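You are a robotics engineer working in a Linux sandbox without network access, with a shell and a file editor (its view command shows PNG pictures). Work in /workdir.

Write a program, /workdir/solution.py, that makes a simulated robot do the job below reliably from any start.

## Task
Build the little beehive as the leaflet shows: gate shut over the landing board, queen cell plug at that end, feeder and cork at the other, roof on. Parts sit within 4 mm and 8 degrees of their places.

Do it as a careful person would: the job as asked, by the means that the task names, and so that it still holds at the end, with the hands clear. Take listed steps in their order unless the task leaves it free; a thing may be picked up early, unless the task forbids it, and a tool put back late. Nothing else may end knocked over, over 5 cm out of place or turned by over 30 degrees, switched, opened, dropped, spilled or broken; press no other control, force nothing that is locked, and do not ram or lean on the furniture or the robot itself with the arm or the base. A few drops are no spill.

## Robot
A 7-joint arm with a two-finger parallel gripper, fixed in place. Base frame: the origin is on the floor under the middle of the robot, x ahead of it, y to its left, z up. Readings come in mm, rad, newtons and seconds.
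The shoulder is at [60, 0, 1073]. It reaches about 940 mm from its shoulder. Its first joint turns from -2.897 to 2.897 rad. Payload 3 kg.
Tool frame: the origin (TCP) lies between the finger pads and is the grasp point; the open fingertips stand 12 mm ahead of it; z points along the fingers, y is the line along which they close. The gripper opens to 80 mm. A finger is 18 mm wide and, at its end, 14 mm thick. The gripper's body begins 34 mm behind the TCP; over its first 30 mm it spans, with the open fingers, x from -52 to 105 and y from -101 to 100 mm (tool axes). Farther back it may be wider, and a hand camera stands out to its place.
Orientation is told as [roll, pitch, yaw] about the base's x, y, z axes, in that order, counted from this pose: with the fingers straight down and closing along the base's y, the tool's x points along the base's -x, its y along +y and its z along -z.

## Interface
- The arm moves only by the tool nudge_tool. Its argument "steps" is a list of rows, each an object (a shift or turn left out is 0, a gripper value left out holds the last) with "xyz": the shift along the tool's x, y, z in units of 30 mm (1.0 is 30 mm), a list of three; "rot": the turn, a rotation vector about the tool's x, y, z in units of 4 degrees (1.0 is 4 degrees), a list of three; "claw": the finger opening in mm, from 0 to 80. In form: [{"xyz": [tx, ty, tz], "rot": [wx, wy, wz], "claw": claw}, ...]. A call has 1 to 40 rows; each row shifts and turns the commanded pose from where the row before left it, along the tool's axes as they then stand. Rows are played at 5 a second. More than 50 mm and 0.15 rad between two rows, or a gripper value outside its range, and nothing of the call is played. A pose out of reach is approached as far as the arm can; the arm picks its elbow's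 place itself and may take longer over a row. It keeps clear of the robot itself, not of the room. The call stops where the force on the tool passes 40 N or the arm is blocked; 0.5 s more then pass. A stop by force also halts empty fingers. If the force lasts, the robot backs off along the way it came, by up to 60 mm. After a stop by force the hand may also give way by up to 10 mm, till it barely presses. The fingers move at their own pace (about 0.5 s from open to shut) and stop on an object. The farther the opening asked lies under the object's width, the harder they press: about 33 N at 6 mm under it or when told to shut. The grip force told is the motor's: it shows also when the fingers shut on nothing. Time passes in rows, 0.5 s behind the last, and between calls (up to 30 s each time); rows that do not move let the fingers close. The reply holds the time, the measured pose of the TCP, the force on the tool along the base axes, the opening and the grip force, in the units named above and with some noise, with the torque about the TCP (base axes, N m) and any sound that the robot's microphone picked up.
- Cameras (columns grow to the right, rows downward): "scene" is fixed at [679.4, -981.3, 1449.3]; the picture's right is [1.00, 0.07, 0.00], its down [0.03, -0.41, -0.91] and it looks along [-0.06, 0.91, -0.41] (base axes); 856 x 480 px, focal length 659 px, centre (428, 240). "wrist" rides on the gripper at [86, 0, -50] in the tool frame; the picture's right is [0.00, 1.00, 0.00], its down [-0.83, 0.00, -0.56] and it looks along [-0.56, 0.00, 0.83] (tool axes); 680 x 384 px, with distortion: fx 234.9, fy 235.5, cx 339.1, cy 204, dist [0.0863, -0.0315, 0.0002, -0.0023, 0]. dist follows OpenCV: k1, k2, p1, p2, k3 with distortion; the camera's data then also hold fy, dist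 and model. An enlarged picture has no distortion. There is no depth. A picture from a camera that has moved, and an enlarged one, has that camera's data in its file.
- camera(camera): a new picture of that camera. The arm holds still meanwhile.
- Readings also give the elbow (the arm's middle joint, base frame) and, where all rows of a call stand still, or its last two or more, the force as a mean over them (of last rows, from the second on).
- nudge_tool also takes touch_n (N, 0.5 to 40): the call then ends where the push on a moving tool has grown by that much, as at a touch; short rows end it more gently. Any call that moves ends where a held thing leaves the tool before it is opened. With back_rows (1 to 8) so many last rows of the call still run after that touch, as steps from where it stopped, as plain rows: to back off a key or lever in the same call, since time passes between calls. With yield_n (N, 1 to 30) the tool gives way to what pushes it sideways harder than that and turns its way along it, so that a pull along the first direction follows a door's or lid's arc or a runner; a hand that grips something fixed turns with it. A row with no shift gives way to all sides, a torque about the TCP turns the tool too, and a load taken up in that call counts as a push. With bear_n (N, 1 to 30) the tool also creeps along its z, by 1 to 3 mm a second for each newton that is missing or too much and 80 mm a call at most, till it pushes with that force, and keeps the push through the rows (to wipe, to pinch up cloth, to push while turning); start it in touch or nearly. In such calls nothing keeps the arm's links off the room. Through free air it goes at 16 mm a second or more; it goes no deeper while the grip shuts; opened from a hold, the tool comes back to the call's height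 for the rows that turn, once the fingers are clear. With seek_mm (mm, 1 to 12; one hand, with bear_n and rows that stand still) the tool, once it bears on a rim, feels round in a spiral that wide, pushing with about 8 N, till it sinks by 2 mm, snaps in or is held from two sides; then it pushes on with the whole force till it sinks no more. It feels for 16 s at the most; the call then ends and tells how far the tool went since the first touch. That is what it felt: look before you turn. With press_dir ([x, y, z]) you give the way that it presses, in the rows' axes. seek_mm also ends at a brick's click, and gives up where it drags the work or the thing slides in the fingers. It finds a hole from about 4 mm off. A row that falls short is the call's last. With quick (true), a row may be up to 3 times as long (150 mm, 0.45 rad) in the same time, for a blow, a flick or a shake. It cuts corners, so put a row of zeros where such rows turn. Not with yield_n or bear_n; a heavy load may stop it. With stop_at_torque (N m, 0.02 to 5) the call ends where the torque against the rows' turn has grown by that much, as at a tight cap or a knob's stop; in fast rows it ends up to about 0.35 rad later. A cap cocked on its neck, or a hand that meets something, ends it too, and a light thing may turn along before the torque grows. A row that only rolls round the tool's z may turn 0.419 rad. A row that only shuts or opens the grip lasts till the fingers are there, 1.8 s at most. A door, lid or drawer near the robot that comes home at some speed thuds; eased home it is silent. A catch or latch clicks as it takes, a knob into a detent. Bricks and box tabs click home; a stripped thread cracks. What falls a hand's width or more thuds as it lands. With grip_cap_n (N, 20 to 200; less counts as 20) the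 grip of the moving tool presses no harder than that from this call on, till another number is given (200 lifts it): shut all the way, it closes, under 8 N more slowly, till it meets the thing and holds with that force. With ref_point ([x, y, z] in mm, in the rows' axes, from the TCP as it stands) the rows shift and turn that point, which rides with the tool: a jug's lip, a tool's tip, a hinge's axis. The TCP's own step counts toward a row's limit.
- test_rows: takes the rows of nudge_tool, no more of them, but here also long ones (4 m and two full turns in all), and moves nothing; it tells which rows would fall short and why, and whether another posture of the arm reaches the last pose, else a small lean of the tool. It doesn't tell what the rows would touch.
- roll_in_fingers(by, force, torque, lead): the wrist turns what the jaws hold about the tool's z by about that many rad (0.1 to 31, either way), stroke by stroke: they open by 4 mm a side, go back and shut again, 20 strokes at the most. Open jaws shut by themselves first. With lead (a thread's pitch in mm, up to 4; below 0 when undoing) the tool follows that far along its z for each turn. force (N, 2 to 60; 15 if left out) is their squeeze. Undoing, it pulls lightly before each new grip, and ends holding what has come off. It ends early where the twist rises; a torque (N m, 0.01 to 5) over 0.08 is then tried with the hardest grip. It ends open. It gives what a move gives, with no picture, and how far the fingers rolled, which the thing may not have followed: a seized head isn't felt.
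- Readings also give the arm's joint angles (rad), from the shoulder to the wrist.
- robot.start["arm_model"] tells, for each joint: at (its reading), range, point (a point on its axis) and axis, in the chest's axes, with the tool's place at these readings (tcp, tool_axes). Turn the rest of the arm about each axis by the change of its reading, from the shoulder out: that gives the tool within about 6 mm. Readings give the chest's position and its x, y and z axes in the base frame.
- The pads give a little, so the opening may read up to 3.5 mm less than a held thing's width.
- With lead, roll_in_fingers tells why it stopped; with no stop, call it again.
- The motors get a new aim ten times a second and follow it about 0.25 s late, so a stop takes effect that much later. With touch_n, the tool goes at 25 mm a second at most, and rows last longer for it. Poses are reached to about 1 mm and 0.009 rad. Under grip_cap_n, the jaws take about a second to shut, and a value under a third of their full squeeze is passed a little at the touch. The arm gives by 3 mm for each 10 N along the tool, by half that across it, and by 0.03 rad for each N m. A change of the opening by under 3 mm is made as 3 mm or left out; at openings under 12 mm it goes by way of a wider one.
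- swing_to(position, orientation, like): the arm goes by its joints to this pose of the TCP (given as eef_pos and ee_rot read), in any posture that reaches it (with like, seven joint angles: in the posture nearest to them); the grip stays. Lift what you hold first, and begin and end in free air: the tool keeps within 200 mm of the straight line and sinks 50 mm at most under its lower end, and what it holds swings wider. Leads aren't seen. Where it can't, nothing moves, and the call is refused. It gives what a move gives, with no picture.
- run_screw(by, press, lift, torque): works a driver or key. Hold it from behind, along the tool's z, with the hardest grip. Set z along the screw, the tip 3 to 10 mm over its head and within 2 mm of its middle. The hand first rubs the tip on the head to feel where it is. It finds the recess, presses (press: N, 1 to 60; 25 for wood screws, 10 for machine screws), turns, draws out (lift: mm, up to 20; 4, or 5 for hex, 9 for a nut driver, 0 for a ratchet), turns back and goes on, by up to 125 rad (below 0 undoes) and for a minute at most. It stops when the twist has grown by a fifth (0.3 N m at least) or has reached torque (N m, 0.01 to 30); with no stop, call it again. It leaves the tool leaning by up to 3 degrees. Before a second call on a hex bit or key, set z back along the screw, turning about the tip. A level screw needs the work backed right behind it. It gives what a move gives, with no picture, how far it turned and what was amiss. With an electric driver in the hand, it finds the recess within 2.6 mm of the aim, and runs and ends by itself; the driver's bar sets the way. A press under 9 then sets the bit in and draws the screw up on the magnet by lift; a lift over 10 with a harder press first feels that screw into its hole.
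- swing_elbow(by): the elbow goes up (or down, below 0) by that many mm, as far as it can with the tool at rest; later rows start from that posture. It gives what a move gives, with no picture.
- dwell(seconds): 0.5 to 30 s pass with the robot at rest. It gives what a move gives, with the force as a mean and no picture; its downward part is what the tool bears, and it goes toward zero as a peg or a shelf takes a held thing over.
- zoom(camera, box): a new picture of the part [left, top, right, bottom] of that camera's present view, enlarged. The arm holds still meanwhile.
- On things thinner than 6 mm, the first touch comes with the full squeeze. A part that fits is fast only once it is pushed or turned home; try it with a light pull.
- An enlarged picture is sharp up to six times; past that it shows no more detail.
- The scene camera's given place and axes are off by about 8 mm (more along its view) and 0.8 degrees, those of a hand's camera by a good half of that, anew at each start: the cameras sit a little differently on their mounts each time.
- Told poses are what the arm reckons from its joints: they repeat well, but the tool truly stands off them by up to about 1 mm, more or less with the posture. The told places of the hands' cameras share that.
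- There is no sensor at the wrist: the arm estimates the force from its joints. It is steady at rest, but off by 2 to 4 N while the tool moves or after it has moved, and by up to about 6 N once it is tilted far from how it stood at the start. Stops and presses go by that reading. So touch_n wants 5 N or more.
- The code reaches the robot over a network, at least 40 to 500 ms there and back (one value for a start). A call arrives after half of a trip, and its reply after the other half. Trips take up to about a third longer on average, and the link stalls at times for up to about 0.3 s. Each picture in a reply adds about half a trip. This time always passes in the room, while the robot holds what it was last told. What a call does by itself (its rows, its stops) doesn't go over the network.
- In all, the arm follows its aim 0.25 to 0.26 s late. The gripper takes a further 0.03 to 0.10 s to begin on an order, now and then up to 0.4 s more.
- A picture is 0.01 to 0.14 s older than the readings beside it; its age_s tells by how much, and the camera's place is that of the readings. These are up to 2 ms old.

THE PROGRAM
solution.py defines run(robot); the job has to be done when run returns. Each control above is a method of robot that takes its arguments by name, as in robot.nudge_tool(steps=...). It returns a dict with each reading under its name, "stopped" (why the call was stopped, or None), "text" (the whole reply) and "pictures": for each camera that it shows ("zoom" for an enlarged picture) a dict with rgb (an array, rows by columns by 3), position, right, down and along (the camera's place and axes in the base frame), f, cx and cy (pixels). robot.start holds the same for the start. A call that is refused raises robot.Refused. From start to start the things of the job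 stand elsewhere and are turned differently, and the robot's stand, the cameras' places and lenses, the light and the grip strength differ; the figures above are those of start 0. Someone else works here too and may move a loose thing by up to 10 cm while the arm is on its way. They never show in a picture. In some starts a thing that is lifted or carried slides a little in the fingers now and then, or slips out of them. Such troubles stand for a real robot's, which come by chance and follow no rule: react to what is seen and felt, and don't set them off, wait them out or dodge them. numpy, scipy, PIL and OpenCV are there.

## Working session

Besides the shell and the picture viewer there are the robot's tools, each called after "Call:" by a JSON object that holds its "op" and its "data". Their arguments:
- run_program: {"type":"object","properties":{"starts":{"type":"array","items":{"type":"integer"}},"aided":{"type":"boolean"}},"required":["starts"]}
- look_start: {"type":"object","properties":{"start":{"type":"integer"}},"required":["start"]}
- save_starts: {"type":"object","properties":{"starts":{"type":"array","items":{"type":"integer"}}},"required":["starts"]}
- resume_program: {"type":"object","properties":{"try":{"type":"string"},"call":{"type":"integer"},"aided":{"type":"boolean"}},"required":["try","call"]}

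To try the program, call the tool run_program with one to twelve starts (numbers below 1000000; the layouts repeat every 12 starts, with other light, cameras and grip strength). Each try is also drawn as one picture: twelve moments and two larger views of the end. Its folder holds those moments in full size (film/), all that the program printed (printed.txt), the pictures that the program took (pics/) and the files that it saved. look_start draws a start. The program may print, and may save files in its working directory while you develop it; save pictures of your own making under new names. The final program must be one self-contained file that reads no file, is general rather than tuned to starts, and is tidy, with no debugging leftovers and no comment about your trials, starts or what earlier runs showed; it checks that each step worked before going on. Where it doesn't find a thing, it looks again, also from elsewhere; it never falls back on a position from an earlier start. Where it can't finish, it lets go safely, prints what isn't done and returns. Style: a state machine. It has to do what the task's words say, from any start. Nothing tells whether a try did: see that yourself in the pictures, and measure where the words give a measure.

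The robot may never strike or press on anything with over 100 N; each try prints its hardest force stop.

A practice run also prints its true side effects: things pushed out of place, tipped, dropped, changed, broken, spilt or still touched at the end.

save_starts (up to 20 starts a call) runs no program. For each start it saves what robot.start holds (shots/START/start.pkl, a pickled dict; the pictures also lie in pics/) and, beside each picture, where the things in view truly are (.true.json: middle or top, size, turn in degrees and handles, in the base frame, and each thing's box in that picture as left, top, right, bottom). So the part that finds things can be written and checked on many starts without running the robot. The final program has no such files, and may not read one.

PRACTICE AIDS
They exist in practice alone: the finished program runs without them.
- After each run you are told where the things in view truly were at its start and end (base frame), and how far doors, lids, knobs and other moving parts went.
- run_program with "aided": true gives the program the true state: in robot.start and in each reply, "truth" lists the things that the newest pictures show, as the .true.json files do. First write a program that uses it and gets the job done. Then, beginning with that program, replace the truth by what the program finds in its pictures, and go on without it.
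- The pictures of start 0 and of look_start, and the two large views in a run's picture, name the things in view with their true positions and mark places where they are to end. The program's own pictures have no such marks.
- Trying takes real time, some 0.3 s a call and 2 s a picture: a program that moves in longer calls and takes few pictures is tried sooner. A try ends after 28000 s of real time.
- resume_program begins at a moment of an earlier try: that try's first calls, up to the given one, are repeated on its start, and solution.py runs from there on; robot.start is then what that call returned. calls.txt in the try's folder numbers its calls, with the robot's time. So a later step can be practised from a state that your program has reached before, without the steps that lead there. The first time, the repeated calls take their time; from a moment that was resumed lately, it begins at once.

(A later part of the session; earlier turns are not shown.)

Call:
{"op": "run_program", "data": {"starts": [48,49,50,51,52,53,54,55,56,57,58,59]}}

```text
start 48: the program ran to its end; ended at 1039 s after 605 calls; force stops 0; side effects: none; picture: runs/020_start48/film.png
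truly, at the start (base frame, mm): hive floor middle [561.0, 330.0, 816.0], turned 138.0 degrees; notched side wall middle [385.0, 442.0, 790.0], turned -45.0 degrees; notched side wall middle [435.0, 491.0, 790.0], turned -45.0 degrees; blue end wall middle [484.0, 541.0, 804.0], turned -45.0 degrees; entrance wall middle [322.0, 378.0, 804.0], turned -45.0 degrees; wax frame middle [212.0, 516.0, 782.0], turned -45.0 degrees; wax frame middle [258.0, 562.0, 782.0], turned -45.0 degrees; wax frame middle [304.0, 608.0, 782.0], turned -45.0 degrees; red feeder middle [578.0, 576.0, 782.0], turned 152.0 degrees; entrance gate middle [546.0, 170.0, 758.0], turned 125.0 degrees; cover board middle [752.0, 325.0, 748.0], turned 49.0 degrees; cover board middle [733.0, 103.0, 748.0], turned -43.0 degrees; queen cell plug middle [624.0, 75.0, 750.0], turned 152.0 degrees; cork stopper middle [697.0, 4.0, 773.0], turned -45.0 degrees; hive roof middle [891.0, 187.0, 766.0], turned -114.0 degrees
truly, at the end (base frame, mm): hive floor middle [555.0, 325.0, 816.0], turned 139.0 degrees; notched side wall middle [595.0, 270.0, 814.0], turned -131.0 degrees; blue end wall middle [497.0, 258.0, 828.0], turned -41.0 degrees; entrance wall middle [597.0, 372.0, 828.0], turned 139.0 degrees; red feeder middle [517.0, 278.0, 820.0], turned 139.0 degrees; cover board middle [531.0, 295.0, 871.0], turned 139.0 degrees; cover board middle [566.0, 336.0, 864.0], turned -41.0 degrees; queen cell plug middle [624.0, 75.0, 750.0], turned 152.0 degrees; cork stopper middle [697.0, 4.0, 773.0], turned -45.0 degrees; hive roof middle [891.0, 187.0, 766.0], turned -114.0 degrees
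Not done: second cover, queen cell plug, cork, roof - the cover is not in sight

start 49: the program ran to its end; ended at 321 s after 174 calls; force stops 0; side effects: hive gate is still touched; picture: runs/020_start49/film.png
truly, at the start (base frame, mm): hive floor middle [546.0, 502.0, 816.0], turned 133.0 degrees; notched side wall middle [315.0, 513.0, 790.0], turned -45.0 degrees; notched side wall middle [364.0, 562.0, 790.0], turned -45.0 degrees; blue end wall middle [414.0, 612.0, 804.0], turned -45.0 degrees; entrance wall middle [251.0, 449.0, 804.0], turned -45.0 degrees; wax frame middle [141.0, 587.0, 782.0], turned -45.0 degrees; wax frame middle [187.0, 633.0, 782.0], turned -45.0 degrees; wax frame middle [233.0, 679.0, 782.0], turned -45.0 degrees; red feeder middle [361.0, 796.0, 782.0], turned 46.0 degrees; entrance gate middle [422.0, 303.0, 745.0], turned 102.0 degrees; cover board middle [604.0, 321.0, 748.0], turned 12.0 degrees; cover board middle [713.0, 121.0, 748.0], turned -25.0 degrees; queen cell plug middle [504.0, 255.0, 750.0], turned -117.0 degrees; cork stopper middle [626.0, 74.0, 773.0], turned -45.0 degrees; hive roof middle [890.0, 319.0, 766.0], turned -120.0 degrees
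truly, at the end (base frame, mm): hive floor middle [547.0, 502.0, 816.0], turned 133.0 degrees; notched side wall middle [492.0, 540.0, 814.0], turned -137.0 degrees; notched side wall middle [581.0, 443.0, 814.0], turned 43.0 degrees; blue end wall middle [482.0, 442.0, 828.0], turned -47.0 degrees; entrance wall middle [593.0, 546.0, 828.0], turned 133.0 degrees; wax frame middle [141.0, 587.0, 782.0], turned -45.0 degrees; wax frame middle [187.0, 633.0, 782.0], turned -45.0 degrees; wax frame middle [233.0, 679.0, 782.0], turned -45.0 degrees; red feeder middle [361.0, 796.0, 782.0], turned 46.0 degrees; entrance gate middle [331.0, 336.0, 954.0], turned 81.0 degrees; cover board middle [604.0, 321.0, 748.0], turned 12.0 degrees; cover board middle [713.0, 121.0, 748.0], turned -25.0 degrees; queen cell plug middle [504.0, 255.0, 750.0], turned -117.0 degrees; cork stopper middle [626.0, 74.0, 773.0], turned -45.0 degrees; hive roof middle [890.0, 319.0, 766.0], turned -120.0 degrees
Not done: gate, first frame, second frame, third frame, feeder, first cover, second cover, queen cell plug, cork, roof - the arm did not arrive (out of reach)

start 50: the program ran to its end; ended at 333 s after 183 calls; force stops 0; side effects: hive gate is still touched; picture: runs/020_start50/film.png
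truly, at the start (base frame, mm): hive floor middle [491.0, 392.0, 816.0], turned 125.0 degrees; notched side wall middle [315.0, 513.0, 790.0], turned -45.0 degrees; notched side wall middle [364.0, 562.0, 790.0], turned -45.0 degrees; blue end wall middle [414.0, 612.0, 804.0], turned -45.0 degrees; entrance wall middle [251.0, 449.0, 804.0], turned -45.0 degrees; wax frame middle [141.0, 587.0, 782.0], turned -45.0 degrees; wax frame middle [187.0, 633.0, 782.0], turned -45.0 degrees; wax frame middle [233.0, 679.0, 782.0], turned -45.0 degrees; red feeder middle [367.0, 839.0, 782.0], turned 175.0 degrees; entrance gate middle [410.0, 208.0, 745.0], turned -123.0 degrees; cover board middle [629.0, 274.0, 748.0], turned -144.0 degrees; cover board middle [680.0, 106.0, 748.0], turned 138.0 degrees; queen cell plug middle [497.0, 175.0, 750.0], turned 105.0 degrees; cork stopper middle [626.0, 74.0, 773.0], turned -45.0 degrees; hive roof middle [836.0, 241.0, 766.0], turned 42.0 degrees
truly, at the end (base frame, mm): hive floor middle [491.0, 392.0, 816.0], turned 125.0 degrees; notched side wall middle [441.0, 437.0, 814.0], turned -145.0 degrees; notched side wall middle [517.0, 330.0, 814.0], turned -145.0 degrees; blue end wall middle [418.0, 341.0, 828.0], turned -55.0 degrees; entrance wall middle [543.0, 429.0, 828.0], turned 125.0 degrees; wax frame middle [141.0, 587.0, 782.0], turned -45.0 degrees; wax frame middle [187.0, 633.0, 782.0], turned -45.0 degrees; wax frame middle [233.0, 679.0, 782.0], turned -45.0 degrees; red feeder middle [367.0, 839.0, 782.0], turned 175.0 degrees; entrance gate middle [333.0, 297.0, 886.0], turned -124.0 degrees; cover board middle [629.0, 274.0, 748.0], turned -144.0 degrees; cover board middle [680.0, 106.0, 748.0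], turned 138.0 degrees; queen cell plug middle [497.0, 175.0, 750.0], turned 105.0 degrees; cork stopper middle [626.0, 74.0, 773.0], turned -45.0 degrees; hive roof middle [836.0, 241.0, 766.0], turned 42.0 degrees
Not done: gate, first frame, second frame, third frame, feeder, first cover, second cover, queen cell plug, cork, roof - the arm did not arrive (out of reach)

start 51: the program ran to its end; ended at 398 s after 243 calls; force stops 0; side effects: hive gate is still touched; picture: runs/020_start51/film.png
truly, at the start (base frame, mm): hive floor middle [593.0, 309.0, 816.0], turned -43.0 degrees; notched side wall middle [421.0, 407.0, 790.0], turned -45.0 degrees; notched side wall middle [470.0, 456.0, 790.0], turned -45.0 degrees; blue end wall middle [520.0, 506.0, 804.0], turned -45.0 degrees; entrance wall middle [357.0, 343.0, 804.0], turned -45.0 degrees; wax frame middle [247.0, 481.0, 782.0], turned -45.0 degrees; wax frame middle [293.0, 527.0, 782.0], turned -45.0 degrees; wax frame middle [339.0, 573.0, 782.0], turned -45.0 degrees; red feeder middle [521.0, 683.0, 782.0], turned -63.0 degrees; entrance gate middle [676.0, 123.0, 745.0], turned 54.0 degrees; cover board middle [780.0, 259.0, 748.0], turned 47.0 degrees; cover board middle [817.0, 43.0, 748.0], turned -52.0 degrees; queen cell plug middle [534.0, 156.0, 750.0], turned 77.0 degrees; cork stopper middle [732.0, -32.0, 773.0], turned -45.0 degrees; hive roof middle [917.0, 177.0, 766.0], turned -54.0 degrees
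truly, at the end (base frame, mm): hive floor middle [592.0, 309.0, 816.0], turned -43.0 degrees; notched side wall middle [651.0, 275.0, 814.0], turned -133.0 degrees; notched side wall middle [554.0, 365.0, 814.0], turned -133.0 degrees; blue end wall middle [652.0, 374.0, 828.0], turned 137.0 degrees; entrance wall middle [549.0, 262.0, 828.0], turned -43.0 degrees; wax frame middle [247.0, 481.0, 782.0], turned -45.0 degrees; wax frame middle [293.0, 527.0, 782.0], turned -45.0 degrees; wax frame middle [339.0, 573.0, 782.0], turned -45.0 degrees; red feeder middle [521.0, 683.0, 782.0], turned -63.0 degrees; entrance gate middle [375.0, 241.0, 920.0], turned -30.0 degrees; cover board middle [780.0, 259.0, 748.0], turned 47.0 degrees; cover board middle [817.0, 43.0, 748.0], turned -52.0 degrees; queen cell plug middle [534.0, 156.0, 750.0], turned 77.0 degrees; cork stopper middle [732.0, -32.0, 773.0], turned -45.0 degrees; hive roof middle [917.0, 177.0, 766.0], turned -54.0 degrees
Not done: gate, first frame, second frame, third frame, feeder, first cover, second cover, queen cell plug, cork, roof - the arm did not arrive (out of reach)

start 52: the program crashed; ended at 256 s after 145 calls; force stops 0; side effects: none; picture: runs/020_start52/film.png
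truly, at the start (base frame, mm): hive floor middle [522.0, 311.0, 816.0], turned -43.0 degrees; notched side wall middle [385.0, 442.0, 790.0], turned -45.0 degrees; notched side wall middle [435.0, 491.0, 790.0], turned -45.0 degrees; blue end wall middle [484.0, 541.0, 804.0], turned -45.0 degrees; entrance wall middle [322.0, 378.0, 804.0], turned -45.0 degrees; wax frame middle [212.0, 516.0, 782.0], turned -45.0 degrees; wax frame middle [258.0, 562.0, 782.0], turned -45.0 degrees; wax frame middle [304.0, 608.0, 782.0], turned -45.0 degrees; red feeder middle [389.0, 726.0, 782.0], turned 120.0 degrees; entrance gate middle [552.0, 142.0, 785.0], turned -45.0 degrees; cover board middle [693.0, 244.0, 748.0], turned 40.0 degrees; cover board middle [758.0, 42.0, 748.0], turned -37.0 degrees; queen cell plug middle [578.0, 189.0, 750.0], turned -175.0 degrees; cork stopper middle [697.0, 4.0, 773.0], turned -45.0 degrees; hive roof middle [924.0, 161.0, 766.0], turned -60.0 degrees
truly, at the end (base frame, mm): hive floor middle [522.0, 311.0, 816.0], turned -43.0 degrees; notched side wall middle [581.0, 276.0, 814.0], turned -133.0 degrees; notched side wall middle [485.0, 367.0, 814.0], turned 47.0 degrees; blue end wall middle [583.0, 375.0, 828.0], turned -43.0 degrees; entrance wall middle [479.0, 265.0, 828.0], turned -43.0 degrees; wax frame middle [212.0, 516.0, 782.0], turned -45.0 degrees; wax frame middle [258.0, 562.0, 782.0], turned -45.0 degrees; wax frame middle [304.0, 608.0, 782.0], turned -45.0 degrees; red feeder middle [389.0, 726.0, 782.0], turned 120.0 degrees; entrance gate middle [552.0, 142.0, 785.0], turned -45.0 degrees; cover board middle [693.0, 244.0, 748.0], turned 40.0 degrees; cover board middle [758.0, 42.0, 748.0], turned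 -37.0 degrees; queen cell plug middle [578.0, 189.0, 750.0], turned -175.0 degrees; cork stopper middle [697.0, 4.0, 773.0], turned -45.0 degrees; hive roof middle [924.0, 161.0, 766.0], turned -60.0 degrees; leaflet middle [766.0, 556.0, 873.0], turned -55.0 degrees
Traceback (most recent call last):
  File "solution.py", line 2041, in run
    else: Builder(robot).run()
          ~~~~~~~~~~~~~~~~~~^^
  File "solution.py", line 1644, in run
    state = state()
  File "solution.py", line 1979, in recover
    scene.refind(part)
    ~~~~~~~~~~~~^^^^^^
  File "solution.py", line 1174, in refind
    for merit, found in search(body.kind, chart, self.bodies):
                        ~~~~~~^^^^^^^^^^^^^^^^^^^^^^^^^^^^^^^
  File "solution.py", line 946, in search
    fit(body, views, others, spread(4, 4, 1.5, *[LEANS.get(kind, 0.1)] * 2, 4))
    ~~~^^^^^^^^^^^^^^^^^^^^^^^^^^^^^^^^^^^^^^^^^^^^^^^^^^^^^^^^^^^^^^^^^^^^^^^^
  File "solution.py", line 757, in fit
    settle({body: doubt}, views, others)
    ~~~~~~^^^^^^^^^^^^^^^^^^^^^^^^^^^^^^
  File "solution.py", line 720, in settle
    bodies, camera = list(doubts), views[0].camera
                                   ~~~~~^^^
IndexError: list index out of range

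start 53: the program crashed; ended at 141 s after 58 calls; force stops 0; side effects: none; picture: runs/020_start53/film.png
truly, at the start (base frame, mm): hive floor middle [471.0, 363.0, 816.0], turned -46.0 degrees; notched side wall middle [350.0, 477.0, 790.0], turned -45.0 degrees; notched side wall middle [400.0, 527.0, 790.0], turned -45.0 degrees; blue end wall middle [449.0, 576.0, 804.0], turned -45.0 degrees; entrance wall middle [286.0, 414.0, 804.0], turned -45.0 degrees; wax frame middle [177.0, 552.0, 782.0], turned -45.0 degrees; wax frame middle [223.0, 598.0, 782.0], turned -45.0 degrees; wax frame middle [269.0, 643.0, 782.0], turned -45.0 degrees; red feeder middle [381.0, 735.0, 782.0], turned -171.0 degrees; entrance gate middle [589.0, 206.0, 745.0], turned 115.0 degrees; cover board middle [630.0, 315.0, 748.0], turned 58.0 degrees; cover board middle [688.0, 156.0, 748.0], turned -45.0 degrees; queen cell plug middle [575.0, 85.0, 750.0], turned -136.0 degrees; cork stopper middle [661.0, 39.0, 773.0], turned -45.0 degrees; hive roof middle [905.0, 221.0, 766.0], turned 21.0 degrees
truly, at the end (base frame, mm): hive floor middle [471.0, 363.0, 816.0], turned -46.0 degrees; notched side wall middle [350.0, 477.0, 790.0], turned -45.0 degrees; notched side wall middle [400.0, 527.0, 790.0], turned -45.0 degrees; blue end wall middle [449.0, 576.0, 804.0], turned -45.0 degrees; entrance wall middle [286.0, 414.0, 804.0], turned -45.0 degrees; wax frame middle [177.0, 552.0, 782.0], turned -45.0 degrees; wax frame middle [223.0, 598.0, 782.0], turned -45.0 degrees; wax frame middle [269.0, 643.0, 782.0], turned -45.0 degrees; red feeder middle [381.0, 735.0, 782.0], turned -171.0 degrees; entrance gate middle [589.0, 206.0, 745.0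], turned 115.0 degrees; cover board middle [630.0, 315.0, 748.0], turned 58.0 degrees; cover board middle [688.0, 156.0, 748.0], turned -45.0 degrees; queen cell plug middle [575.0, 85.0, 750.0], turned -136.0 degrees; cork stopper middle [661.0, 39.0, 773.0], turned -45.0 degrees; hive roof middle [905.0, 221.0, 766.0], turned 21.0 degrees; leaflet middle [678.0, 597.0, 873.0], turned -43.0 degrees
Traceback (most recent call last):
  File "solution.py", line 2041, in run
    else: Builder(robot).run()
          ~~~~~~~~~~~~~~~~~~^^
  File "solution.py", line 1644, in run
    state = state()
  File "solution.py", line 1680, in survey
    self.scene.survey()
    ~~~~~~~~~~~~~~~~~^^
  File "solution.py", line 1259, in survey
    self.look_closer()
    ~~~~~~~~~~~~~~~~^^
  File "solution.py", line 1201, in look_closer
    self.take_stock(self.views_of(body, (-60, 0, 60), 260, 130), body)
    ~~~~~~~~~~~~~~~^^^^^^^^^^^^^^^^^^^^^^^^^^^^^^^^^^^^^^^^^^^^^^^^^^^
  File "solution.py", line 1193, in take_stock
    for merit, body in search(kind, chart, self.bodies, count):
                       ~~~~~~^^^^^^^^^^^^^^^^^^^^^^^^^^^^^^^^^
  File "solution.py", line 946, in search
    fit(body, views, others, spread(4, 4, 1.5, *[LEANS.get(kind, 0.1)] * 2, 4))
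    ~~~^^^^^^^^^^^^^^^^^^^^^^^^^^^^^^^^^^^^^^^^^^^^^^^^^^^^^^^^^^^^^^^^^^^^^^^^
  File "solution.py", line 757, in fit
    settle({body: doubt}, views, others)
    ~~~~~~^^^^^^^^^^^^^^^^^^^^^^^^^^^^^^
  File "solution.py", line 720, in settle
    bodies, camera = list(doubts), views[0].camera
                                   ~~~~~^^^
IndexError: list index out of range

start 54: the program ran to its end; ended at 354 s after 204 calls; force stops 0; side effects: none; picture: runs/020_start54/film.png
truly, at the start (base frame, mm): hive floor middle [538.0, 376.0, 816.0], turned -39.0 degrees; notched side wall middle [385.0, 513.0, 790.0], turned -45.0 degrees; notched side wall middle [435.0, 562.0, 790.0], turned -45.0 degrees; blue end wall middle [484.0, 612.0, 804.0], turned -45.0 degrees; entrance wall middle [322.0, 449.0, 804.0], turned -45.0 degrees; wax frame middle [212.0, 587.0, 782.0], turned -45.0 degrees; wax frame middle [258.0, 633.0, 782.0], turned -45.0 degrees; wax frame middle [304.0, 679.0, 782.0], turned -45.0 degrees; red feeder middle [400.0, 771.0, 782.0], turned -179.0 degrees; entrance gate middle [449.0, 237.0, 745.0], turned 88.0 degrees; cover board middle [674.0, 297.0, 748.0], turned 48.0 degrees; cover board middle [762.0, 104.0, 748.0], turned -45.0 degrees; queen cell plug middle [609.0, 148.0, 750.0], turned -95.0 degrees; cork stopper middle [697.0, 74.0, 773.0], turned -45.0 degrees; hive roof middle [851.0, 246.0, 766.0], turned 45.0 degrees
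truly, at the end (base frame, mm): hive floor middle [540.0, 375.0, 816.0], turned -39.0 degrees; notched side wall middle [600.0, 345.0, 814.0], turned -130.0 degrees; blue end wall middle [596.0, 444.0, 828.0], turned -39.0 degrees; entrance wall middle [499.0, 326.0, 828.0], turned -39.0 degrees; wax frame middle [212.0, 587.0, 782.0], turned -45.0 degrees; entrance gate middle [763.0, 103.0, 761.0], turned -145.0 degrees; cover board middle [674.0, 297.0, 748.0], turned 48.0 degrees; cover board middle [762.0, 104.0, 748.0], turned -45.0 degrees; queen cell plug middle [609.0, 148.0, 750.0], turned -95.0 degrees; cork stopper middle [697.0, 74.0, 773.0], turned -45.0 degrees; hive roof middle [851.0, 246.0, 766.0], turned 45.0 degrees
Not done: gate, first frame, second frame, third frame, feeder, first cover, second cover, queen cell plug, cork, roof - the gate is not where it was

start 55: the program ran to its end; ended at 254 s after 146 calls; force stops 0; side effects: hive gate is still touched; picture: runs/020_start55/film.png
truly, at the start (base frame, mm): hive floor middle [576.0, 298.0, 816.0], turned -61.0 degrees; notched side wall middle [421.0, 407.0, 790.0], turned -45.0 degrees; notched side wall middle [470.0, 456.0, 790.0], turned -45.0 degrees; blue end wall middle [520.0, 506.0, 804.0], turned -45.0 degrees; entrance wall middle [357.0, 343.0, 804.0], turned -45.0 degrees; wax frame middle [247.0, 481.0, 782.0], turned -45.0 degrees; wax frame middle [293.0, 527.0, 782.0], turned -45.0 degrees; wax frame middle [339.0, 573.0, 782.0], turned -45.0 degrees; red feeder middle [420.0, 707.0, 782.0], turned -109.0 degrees; entrance gate middle [433.0, 188.0, 745.0], turned -115.0 degrees; cover board middle [708.0, 199.0, 748.0], turned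 47.0 degrees; cover board middle [754.0, 49.0, 748.0], turned -58.0 degrees; queen cell plug middle [560.0, 97.0, 750.0], turned -119.0 degrees; cork stopper middle [732.0, -32.0, 773.0], turned -45.0 degrees; hive roof middle [907.0, 164.0, 766.0], turned 156.0 degrees
truly, at the end (base frame, mm): hive floor middle [577.0, 297.0, 816.0], turned -61.0 degrees; notched side wall middle [621.0, 246.0, 814.0], turned 29.0 degrees; notched side wall middle [558.0, 362.0, 814.0], turned -151.0 degrees; blue end wall middle [655.0, 339.0, 828.0], turned -61.0 degrees; entrance wall middle [521.0, 267.0, 828.0], turned -61.0 degrees; wax frame middle [247.0, 481.0, 782.0], turned -45.0 degrees; wax frame middle [293.0, 527.0, 782.0], turned -45.0 degrees; wax frame middle [339.0, 573.0, 782.0], turned -45.0 degrees; red feeder middle [420.0, 707.0, 782.0], turned -109.0 degrees; entrance gate middle [433.0, 188.0, 923.0], turned -115.0 degrees; cover board middle [708.0, 199.0, 748.0], turned 47.0 degrees; cover board middle [754.0, 49.0, 748.0], turned -58.0 degrees; queen cell plug middle [560.0, 97.0, 750.0], turned -119.0 degrees; cork stopper middle [732.0, -32.0, 773.0], turned -45.0 degrees; hive roof middle [907.0, 164.0, 766.0], turned 156.0 degrees
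Not done: gate, first frame, second frame, third frame, feeder, first cover, second cover, queen cell plug, cork, roof - the arm did not arrive (out of reach)

start 56: the program ran to its end; ended at 1237 s after 682 calls; force stops 0; side effects: none; picture: runs/020_start56/film.png
truly, at the start (base frame, mm): hive floor middle [663.0, 384.0, 816.0], turned -134.0 degrees; notched side wall middle [421.0, 407.0, 790.0], turned -45.0 degrees; notched side wall middle [470.0, 456.0, 790.0], turned -45.0 degrees; blue end wall middle [520.0, 506.0, 804.0], turned -45.0 degrees; entrance wall middle [357.0, 343.0, 804.0], turned -45.0 degrees; wax frame middle [247.0, 481.0, 782.0], turned -45.0 degrees; wax frame middle [293.0, 527.0, 782.0], turned -45.0 degrees; wax frame middle [339.0, 573.0, 782.0], turned -45.0 degrees; red feeder middle [419.0, 663.0, 782.0], turned 125.0 degrees; entrance gate middle [513.0, 227.0, 745.0], turned -40.0 degrees; cover board middle [706.0, 157.0, 748.0], turned 47.0 degrees; cover board middle [774.0, 11.0, 748.0], turned -49.0 degrees; queen cell plug middle [591.0, 157.0, 750.0], turned -166.0 degrees; cork stopper middle [732.0, -32.0, 773.0], turned -45.0 degrees; hive roof middle [928.0, 114.0, 766.0], turned -55.0 degrees
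truly, at the end (base frame, mm): hive floor middle [667.0, 379.0, 816.0], turned -134.0 degrees; notched side wall middle [633.0, 321.0, 814.0], turned -44.0 degrees; blue end wall middle [732.0, 317.0, 828.0], turned -134.0 degrees; cover board middle [656.0, 390.0, 864.0], turned 46.0 degrees; cover board middle [695.0, 352.0, 871.0], turned -134.0 degrees; queen cell plug middle [591.0, 157.0, 750.0], turned -166.0 degrees; cork stopper middle [732.0, -32.0, 773.0], turned -45.0 degrees; hive roof middle [928.0, 114.0, 766.0], turned -55.0 degrees
Not done: second cover, queen cell plug, cork, roof - the cover is not in sight

start 57: the program ran to its end; ended at 650 s after 488 calls; force stops 0; side effects: hive feeder is still touched; picture: runs/020_start57/film.png
truly, at the start (base frame, mm): hive floor middle [586.0, -35.0, 816.0], turned -89.0 degrees; notched side wall middle [585.0, 140.0, 790.0], turned -90.0 degrees; notched side wall middle [655.0, 140.0, 790.0], turned -90.0 degrees; blue end wall middle [725.0, 140.0, 804.0], turned -90.0 degrees; entrance wall middle [495.0, 140.0, 804.0], turned -90.0 degrees; wax frame middle [515.0, 315.0, 782.0], turned -90.0 degrees; wax frame middle [580.0, 315.0, 782.0], turned -90.0 degrees; wax frame middle [645.0, 315.0, 782.0], turned -90.0 degrees; red feeder middle [878.0, 373.0, 782.0], turned -34.0 degrees; entrance gate middle [561.0, -196.0, 745.0], turned 130.0 degrees; cover board middle [665.0, -212.0, 748.0], turned 24.0 degrees; cover board middle [575.0, -397.0, 748.0], turned -95.0 degrees; queen cell plug middle [523.0, -280.0, 750.0], turned 121.0 degrees; cork stopper middle [495.0, -390.0, 773.0], turned -90.0 degrees; hive roof middle [759.0, -495.0, 766.0], turned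 45.0 degrees
truly, at the end (base frame, mm): hive floor middle [585.0, -35.0, 816.0], turned -89.0 degrees; notched side wall middle [600.0, -100.0, 814.0], turned -179.0 degrees; notched side wall middle [599.0, 31.0, 814.0], turned 1.0 degrees; blue end wall middle [674.0, -33.0, 828.0], turned -89.0 degrees; entrance wall middle [522.0, -36.0, 828.0], turned -89.0 degrees; wax frame middle [554.0, -34.0, 820.0], turned -89.0 degrees; wax frame middle [584.0, -34.0, 820.0], turned -89.0 degrees; wax frame middle [615.0, -34.0, 820.0], turned -89.0 degrees; red feeder middle [754.0, 335.0, 807.0], turned 60.0 degrees; entrance gate middle [510.0, -37.0, 809.0], turned -89.0 degrees; cover board middle [665.0, -212.0, 748.0], turned 24.0 degrees; cover board middle [575.0, -397.0, 748.0], turned -95.0 degrees; queen cell plug middle [524.0, -282.0, 750.0], turned 121.0 degrees; cork stopper middle [495.0, -390.0, 773.0], turned -90.0 degrees; hive roof middle [759.0, -495.0, 766.0], turned 45.0 degrees; leaflet middle [952.0, 63.0, 873.0], turned -80.0 degrees
Not done: feeder, first cover, second cover, queen cell plug, cork, roof - the feeder does not go in

start 58: the program ran to its end; ended at 331 s after 194 calls; force stops 0; side effects: none; picture: runs/020_start58/film.png
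truly, at the start (base frame, mm): hive floor middle [618.0, 310.0, 816.0], turned -44.0 degrees; notched side wall middle [456.0, 442.0, 790.0], turned -45.0 degrees; notched side wall middle [506.0, 491.0, 790.0], turned -45.0 degrees; blue end wall middle [555.0, 541.0, 804.0], turned -45.0 degrees; entrance wall middle [392.0, 378.0, 804.0], turned -45.0 degrees; wax frame middle [283.0, 516.0, 782.0], turned -45.0 degrees; wax frame middle [329.0, 562.0, 782.0], turned -45.0 degrees; wax frame middle [375.0, 608.0, 782.0], turned -45.0 degrees; red feeder middle [543.0, 712.0, 782.0], turned -143.0 degrees; entrance gate middle [511.0, 184.0, 745.0], turned -64.0 degrees; cover board middle [765.0, 247.0, 748.0], turned 48.0 degrees; cover board middle [799.0, 79.0, 748.0], turned -45.0 degrees; queen cell plug middle [645.0, 98.0, 750.0], turned 123.0 degrees; cork stopper middle [767.0, 4.0, 773.0], turned -45.0 degrees; hive roof middle [922.0, 180.0, 766.0], turned 47.0 degrees
truly, at the end (base frame, mm): hive floor middle [618.0, 308.0, 816.0], turned -44.0 degrees; notched side wall middle [676.0, 273.0, 814.0], turned -134.0 degrees; notched side wall middle [581.0, 365.0, 814.0], turned -135.0 degrees; blue end wall middle [680.0, 373.0, 828.0], turned -44.0 degrees; entrance wall middle [573.0, 263.0, 828.0], turned -44.0 degrees; wax frame middle [283.0, 516.0, 782.0], turned -45.0 degrees; wax frame middle [329.0, 562.0, 782.0], turned -45.0 degrees; wax frame middle [375.0, 608.0, 782.0], turned -45.0 degrees; red feeder middle [543.0, 712.0, 782.0], turned -143.0 degrees; entrance gate middle [511.0, 184.0, 745.0], turned -64.0 degrees; cover board middle [765.0, 247.0, 748.0], turned 48.0 degrees; cover board middle [799.0, 79.0, 748.0], turned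 -45.0 degrees; queen cell plug middle [645.0, 98.0, 750.0], turned 123.0 degrees; cork stopper middle [767.0, 4.0, 773.0], turned -45.0 degrees; hive roof middle [922.0, 180.0, 766.0], turned 47.0 degrees
Not done: gate, first frame, second frame, third frame, feeder, first cover, second cover, queen cell plug, cork, roof - the arm did not arrive (out of reach)

start 59: the program ran to its end; ended at 518 s after 292 calls; force stops 0; side effects: none; picture: runs/020_start59/film.png
truly, at the start (base frame, mm): hive floor middle [491.0, 423.0, 816.0], turned 128.0 degrees; notched side wall middle [350.0, 548.0, 790.0], turned -45.0 degrees; notched side wall middle [400.0, 598.0, 790.0], turned -45.0 degrees; blue end wall middle [449.0, 647.0, 804.0], turned -45.0 degrees; entrance wall middle [286.0, 484.0, 804.0], turned -45.0 degrees; wax frame middle [177.0, 622.0, 782.0], turned -45.0 degrees; wax frame middle [223.0, 668.0, 782.0], turned -45.0 degrees; wax frame middle [269.0, 714.0, 782.0], turned -45.0 degrees; red feeder middle [398.0, 769.0, 782.0], turned 137.0 degrees; entrance gate middle [576.0, 292.0, 745.0], turned 117.0 degrees; cover board middle [696.0, 382.0, 748.0], turned 48.0 degrees; cover board middle [723.0, 175.0, 748.0], turned -45.0 degrees; queen cell plug middle [578.0, 191.0, 750.0], turned -31.0 degrees; cork stopper middle [661.0, 110.0, 773.0], turned -45.0 degrees; hive roof middle [913.0, 274.0, 766.0], turned 87.0 degrees
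truly, at the end (base frame, mm): hive floor middle [493.0, 424.0, 816.0], turned 128.0 degrees; notched side wall middle [441.0, 466.0, 814.0], turned -142.0 degrees; notched side wall middle [523.0, 363.0, 814.0], turned -142.0 degrees; blue end wall middle [424.0, 368.0, 828.0], turned -52.0 degrees; entrance wall middle [543.0, 462.0, 828.0], turned 128.0 degrees; wax frame middle [518.0, 443.0, 820.0], turned -52.0 degrees; wax frame middle [494.0, 423.0, 820.0], turned -51.0 degrees; wax frame middle [326.0, 705.0, 762.0], turned -46.0 degrees; red feeder middle [398.0, 769.0, 782.0], turned 137.0 degrees; cover board middle [696.0, 382.0, 748.0], turned 48.0 degrees; cover board middle [723.0, 175.0, 748.0], turned -45.0 degrees; queen cell plug middle [578.0, 191.0, 750.0], turned -31.0 degrees; cork stopper middle [661.0, 110.0, 773.0], turned -45.0 degrees; hive roof middle [913.0, 274.0, 766.0], turned 87.0 degrees
Not done: third frame, feeder, first cover, second cover, queen cell plug, cork, roof - the frame is not in sight
```

```bash
cd /workdir; for s in 49 55 58; do echo == $s; grep -A60 "CHECKPOINT [0-9]* 4 " runs/020_start$s/log.txt | grep -v "STATE\|as was asked" | sed 's/np.float64//g' | cut -c1-330 | head -14; done
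```

```text
== 49
[136 495s] CHECKPOINT 136 4 table 741.0
[141 503s]   sight gate 1.14 [-0.04 -0.81  0.02 -0.74  0.01 -1.23]
[142 506s]   route hold [  0.     2.    68.    78.39 -78.39  62.91] tool polar [ 38.82 490.65 759.55  -0.02  -0.   152.76] berth None [ 50.2  434.18 760.1    0.    -0.    39.8 ]
[145 512s]   sight gate 1.2 [-0.33  0.15 -0.4   0.16  0.12  1.8 ]
[148 516s]   gap 35.3
[152 526s]   line 25 miss 0.87 [-0.03 -0.87 -0.97 -0.09  0.13  0.01] merit 0.72 grip [-1.23 -0.43  0.88 -0.28  0.01 -0.03] anchor 0.00 [0. 0. 0.]
[153 531s]   off [ 50.19 433.65 757.97  -0.    -0.    39.91] [-0.88  0.23 -2.03 -0.08  0.04 -0.02] ((357.5286424035432), (158.9147340403993))
[153 531s]   down (0, 0) height -1.0 [0.2 0.7 1.5]
[161 541s]   sight gate 1.07 [ 0.07 -1.4   0.04 -0.11  0.05 -0.12]
[162 542s]   route hold [   0.     -0.62   92.5   100.18 -100.18   42.52] tool polar [ 47.99 415.54 761.66   0.37  -0.41  42.  ] berth entrance [ 45.6  767.43 903.61  -0.03  -0.8  177.59]
[165 546s]   sight gate 1.0 [-2.11  0.24  1.78 -0.41  1.3  -0.19]
[168 550s]   gap 35.3
[170 561s]   text: time: 316.1 | eef_pos: [369.9, 329.8, 974.8] | ee_rot: [-0.623, 0.093, 2.758] | ft_force: [-1.6, -1.0, 0.0] | moment: [-0.47, -0.22, -0.22] | finger_gap: 35.3 | grasp_force: 21.9 | joint angles: [-0.759, 0.681, 1.859, 2.597, 1.573, -0.574, -3.643] | elbow: [246.2, -67.0, 1333.1] | out of reach, approached as f
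[170 561s]   off [ 45.59 771.18 992.32  -0.03  -0.8  177.61] [-233.92    3.79 -217.68    2.38  -15.89   67.24] ((158.28843814399545), (31.394110817610567))
== 55
[128 458s] CHECKPOINT 128 4 table 740.4
[133 466s]   sight gate 1.19 [-0.62 -0.98  0.14 -1.08  0.05  2.38]
[134 468s]   route hold [   0.     -0.62   92.5   100.18 -100.18   42.52] tool polar [ 31.9  390.7  762.87  -0.46  -0.27 -55.45] berth entrance [ 30.03 527.21 902.62   0.01   0.8   -0.94]
[137 473s]   sight gate 1.02 [-0.11  0.06 -0.18  0.79  0.01 -2.37]
[140 477s]   gap 35.4
[142 484s]   text: time: 251.0 | eef_pos: [392.0, 206.8, 938.8] | ee_rot: [0.002, -0.539, -0.431] | ft_force: [-0.4, 0.5, 0.1] | moment: [-0.08, 0.29, -0.11] | finger_gap: 35.4 | grasp_force: 22.7 | joint angles: [2.833, 0.564, -2.018, 2.894, -0.007, 0.312, 1.234] | elbow: [-49.0, 112.9, 1358.9] | out of reach, approached as far
[142 484s]   off [ 30.04 523.46 991.32   0.01   0.8   -0.95] [ 54.4   10.96 131.95  -7.74 -70.84  57.2 ] ((95.42898519395021), (118.0502460084673))
[142 484s] SETBACK the arm did not arrive (out of reach)
[144 486s]   text: time: 252.6 | eef_pos: [392.1, 206.8, 938.6] | ee_rot: [0.002, -0.539, -0.431] | ft_force: [-0.4, 0.6, 0.0] | moment: [-0.1, 0.28, -0.11] | finger_gap: 35.4 | grasp_force: 22.9 | joint angles: [2.831, 0.562, -2.016, 2.894, -0.005, 0.312, 1.234] | elbow: [-49.0, 112.9, 1358.9] | out of reach, approached as far 
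[144 486s]   off [ 30.04 523.46 991.32   0.01   0.8   -0.95] [ 54.2   10.92 132.03  -7.74 -70.84  57.2 ] ((95.42898519395021), (118.0502460084673))
[144 486s] SETBACK the arm did not arrive (out of reach)
[146 488s]   text: time: 254.2 | eef_pos: [392.1, 207.2, 939.4] | ee_rot: [0.002, -0.539, -0.431] | ft_force: [-0.3, -0.6, -0.7] | moment: [-0.02, 0.29, -0.1] | finger_gap: 35.4 | grasp_force: 23.2 | joint angles: [2.834, 0.564, -2.021, 2.894, -0.003, 0.316, 1.232] | elbow: [-50.1, 113.1, 1359.1] | out of reach, approached as fa
[146 488s]   off [ 30.04 523.46 991.32   0.01   0.8   -0.95] [ 54.64  11.27 131.33  -7.74 -70.84  57.2 ] ((95.42898519395021), (118.0502460084673))
[146 488s] SETBACK the arm did not arrive (out of reach)
== 58
[148 500s] CHECKPOINT 148 4 table 739.9
[153 509s]   sight gate 1.02 [ 0.34 -0.85 -0.44 -0.79 -0.01  0.24]
[154 512s]   route hold [   0.     -0.62   92.5   100.18 -100.18   42.52] tool polar [ 21.77 443.06 761.97   0.04  -0.53   4.43] berth entrance [ 27.01 573.2  901.96  -0.26   0.76  18.56]
[157 516s]   sight gate 0.79 [-0.18 -0.17  0.45  0.51 -0.13 -0.4 ]
[158 517s]   text: time: 268.6 | eef_pos: [455.9, 157.0, 824.5] | ee_rot: [-0.005, -0.534, 0.461] | ft_force: [-0.8, -1.6, 1.2] | moment: [0.06, -0.08, 0.08] | finger_gap: 52.0 | grasp_force: 0.0 | joint angles: [0.157, 0.335, 0.192, 2.857, -0.003, -0.574, -0.133] | elbow: [236.0, 44.0, 1345.0] | out of reach, approached as far 
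[158 517s]   off [ 21.74 434.87 788.07   0.04  -0.54   4.14] [-11.22  -0.23 -35.8    0.14   0.62  -0.49] ((423.94494115192794), (123.14078609760975))
[158 517s] SETBACK the arm did not arrive (out of reach)
[166 531s]   refound [512.09 184.43 744.76] [-0.87 -0.42  0.26]
[171 541s]   sight gate 1.05 [-0.13  0.75  0.48  2.12  0.12 -0.12]
[172 542s]   route hold [   0.     -0.62   92.5   100.18 -100.18   42.52] tool polar [ 21.78 443.27 761.55   0.05  -0.54   4.19] berth entrance [ 27.01 573.2  901.96  -0.26   0.76  18.56]
[175 546s]   sight gate 0.87 [-0.03  0.17 -1.38  0.15 -0.1   0.25]
[176 547s]   text: time: 299.4 | eef_pos: [456.8, 157.7, 822.6] | ee_rot: [0.005, -0.532, 0.454] | ft_force: [-1.1, -0.8, -0.5] | moment: [0.21, -0.05, 0.06] | finger_gap: 52.0 | grasp_force: 0.1 | joint angles: [0.079, 0.347, 0.272, 2.852, 0.024, -0.574, -0.169] | elbow: [240.1, 36.0, 1342.8] | out of reach, approached as far a
[176 547s]   off [ 21.74 437.13 788.15   0.04  -0.54   4.26] [ -9.06   0.21 -34.74  -0.2    0.48  -0.04] ((421.9553807496603), (123.25644238562853))
[176 547s] SETBACK the arm did not arrive (out of reach)
```

```bash
cd /workdir; ls; wc -l src/*.py dev/*.py
```

```text
__pycache__
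dev
lg
mk
pics
runs
shots
solution.py
src
start0
   218 src/10_geometry.py
   123 src/20_parts.py
   143 src/30_arm.py
   286 src/40_vision.py
   200 src/50_search.py
   308 src/60_scene.py
   300 src/70_plan.py
   414 src/80_build.py
    40 dev/ba.py
    55 dev/base0.py
    19 dev/cmp.py
    49 dev/devtail.py
    19 dev/dry.py
     4 dev/ed.py
    33 dev/gdry.py
    96 dev/meas.py
    31 dev/meas2.py
    13 dev/mont.py
    28 dev/off.py
    38 dev/rec.py
    23 dev/rect.py
    28 dev/sim.py
  2468 total
```

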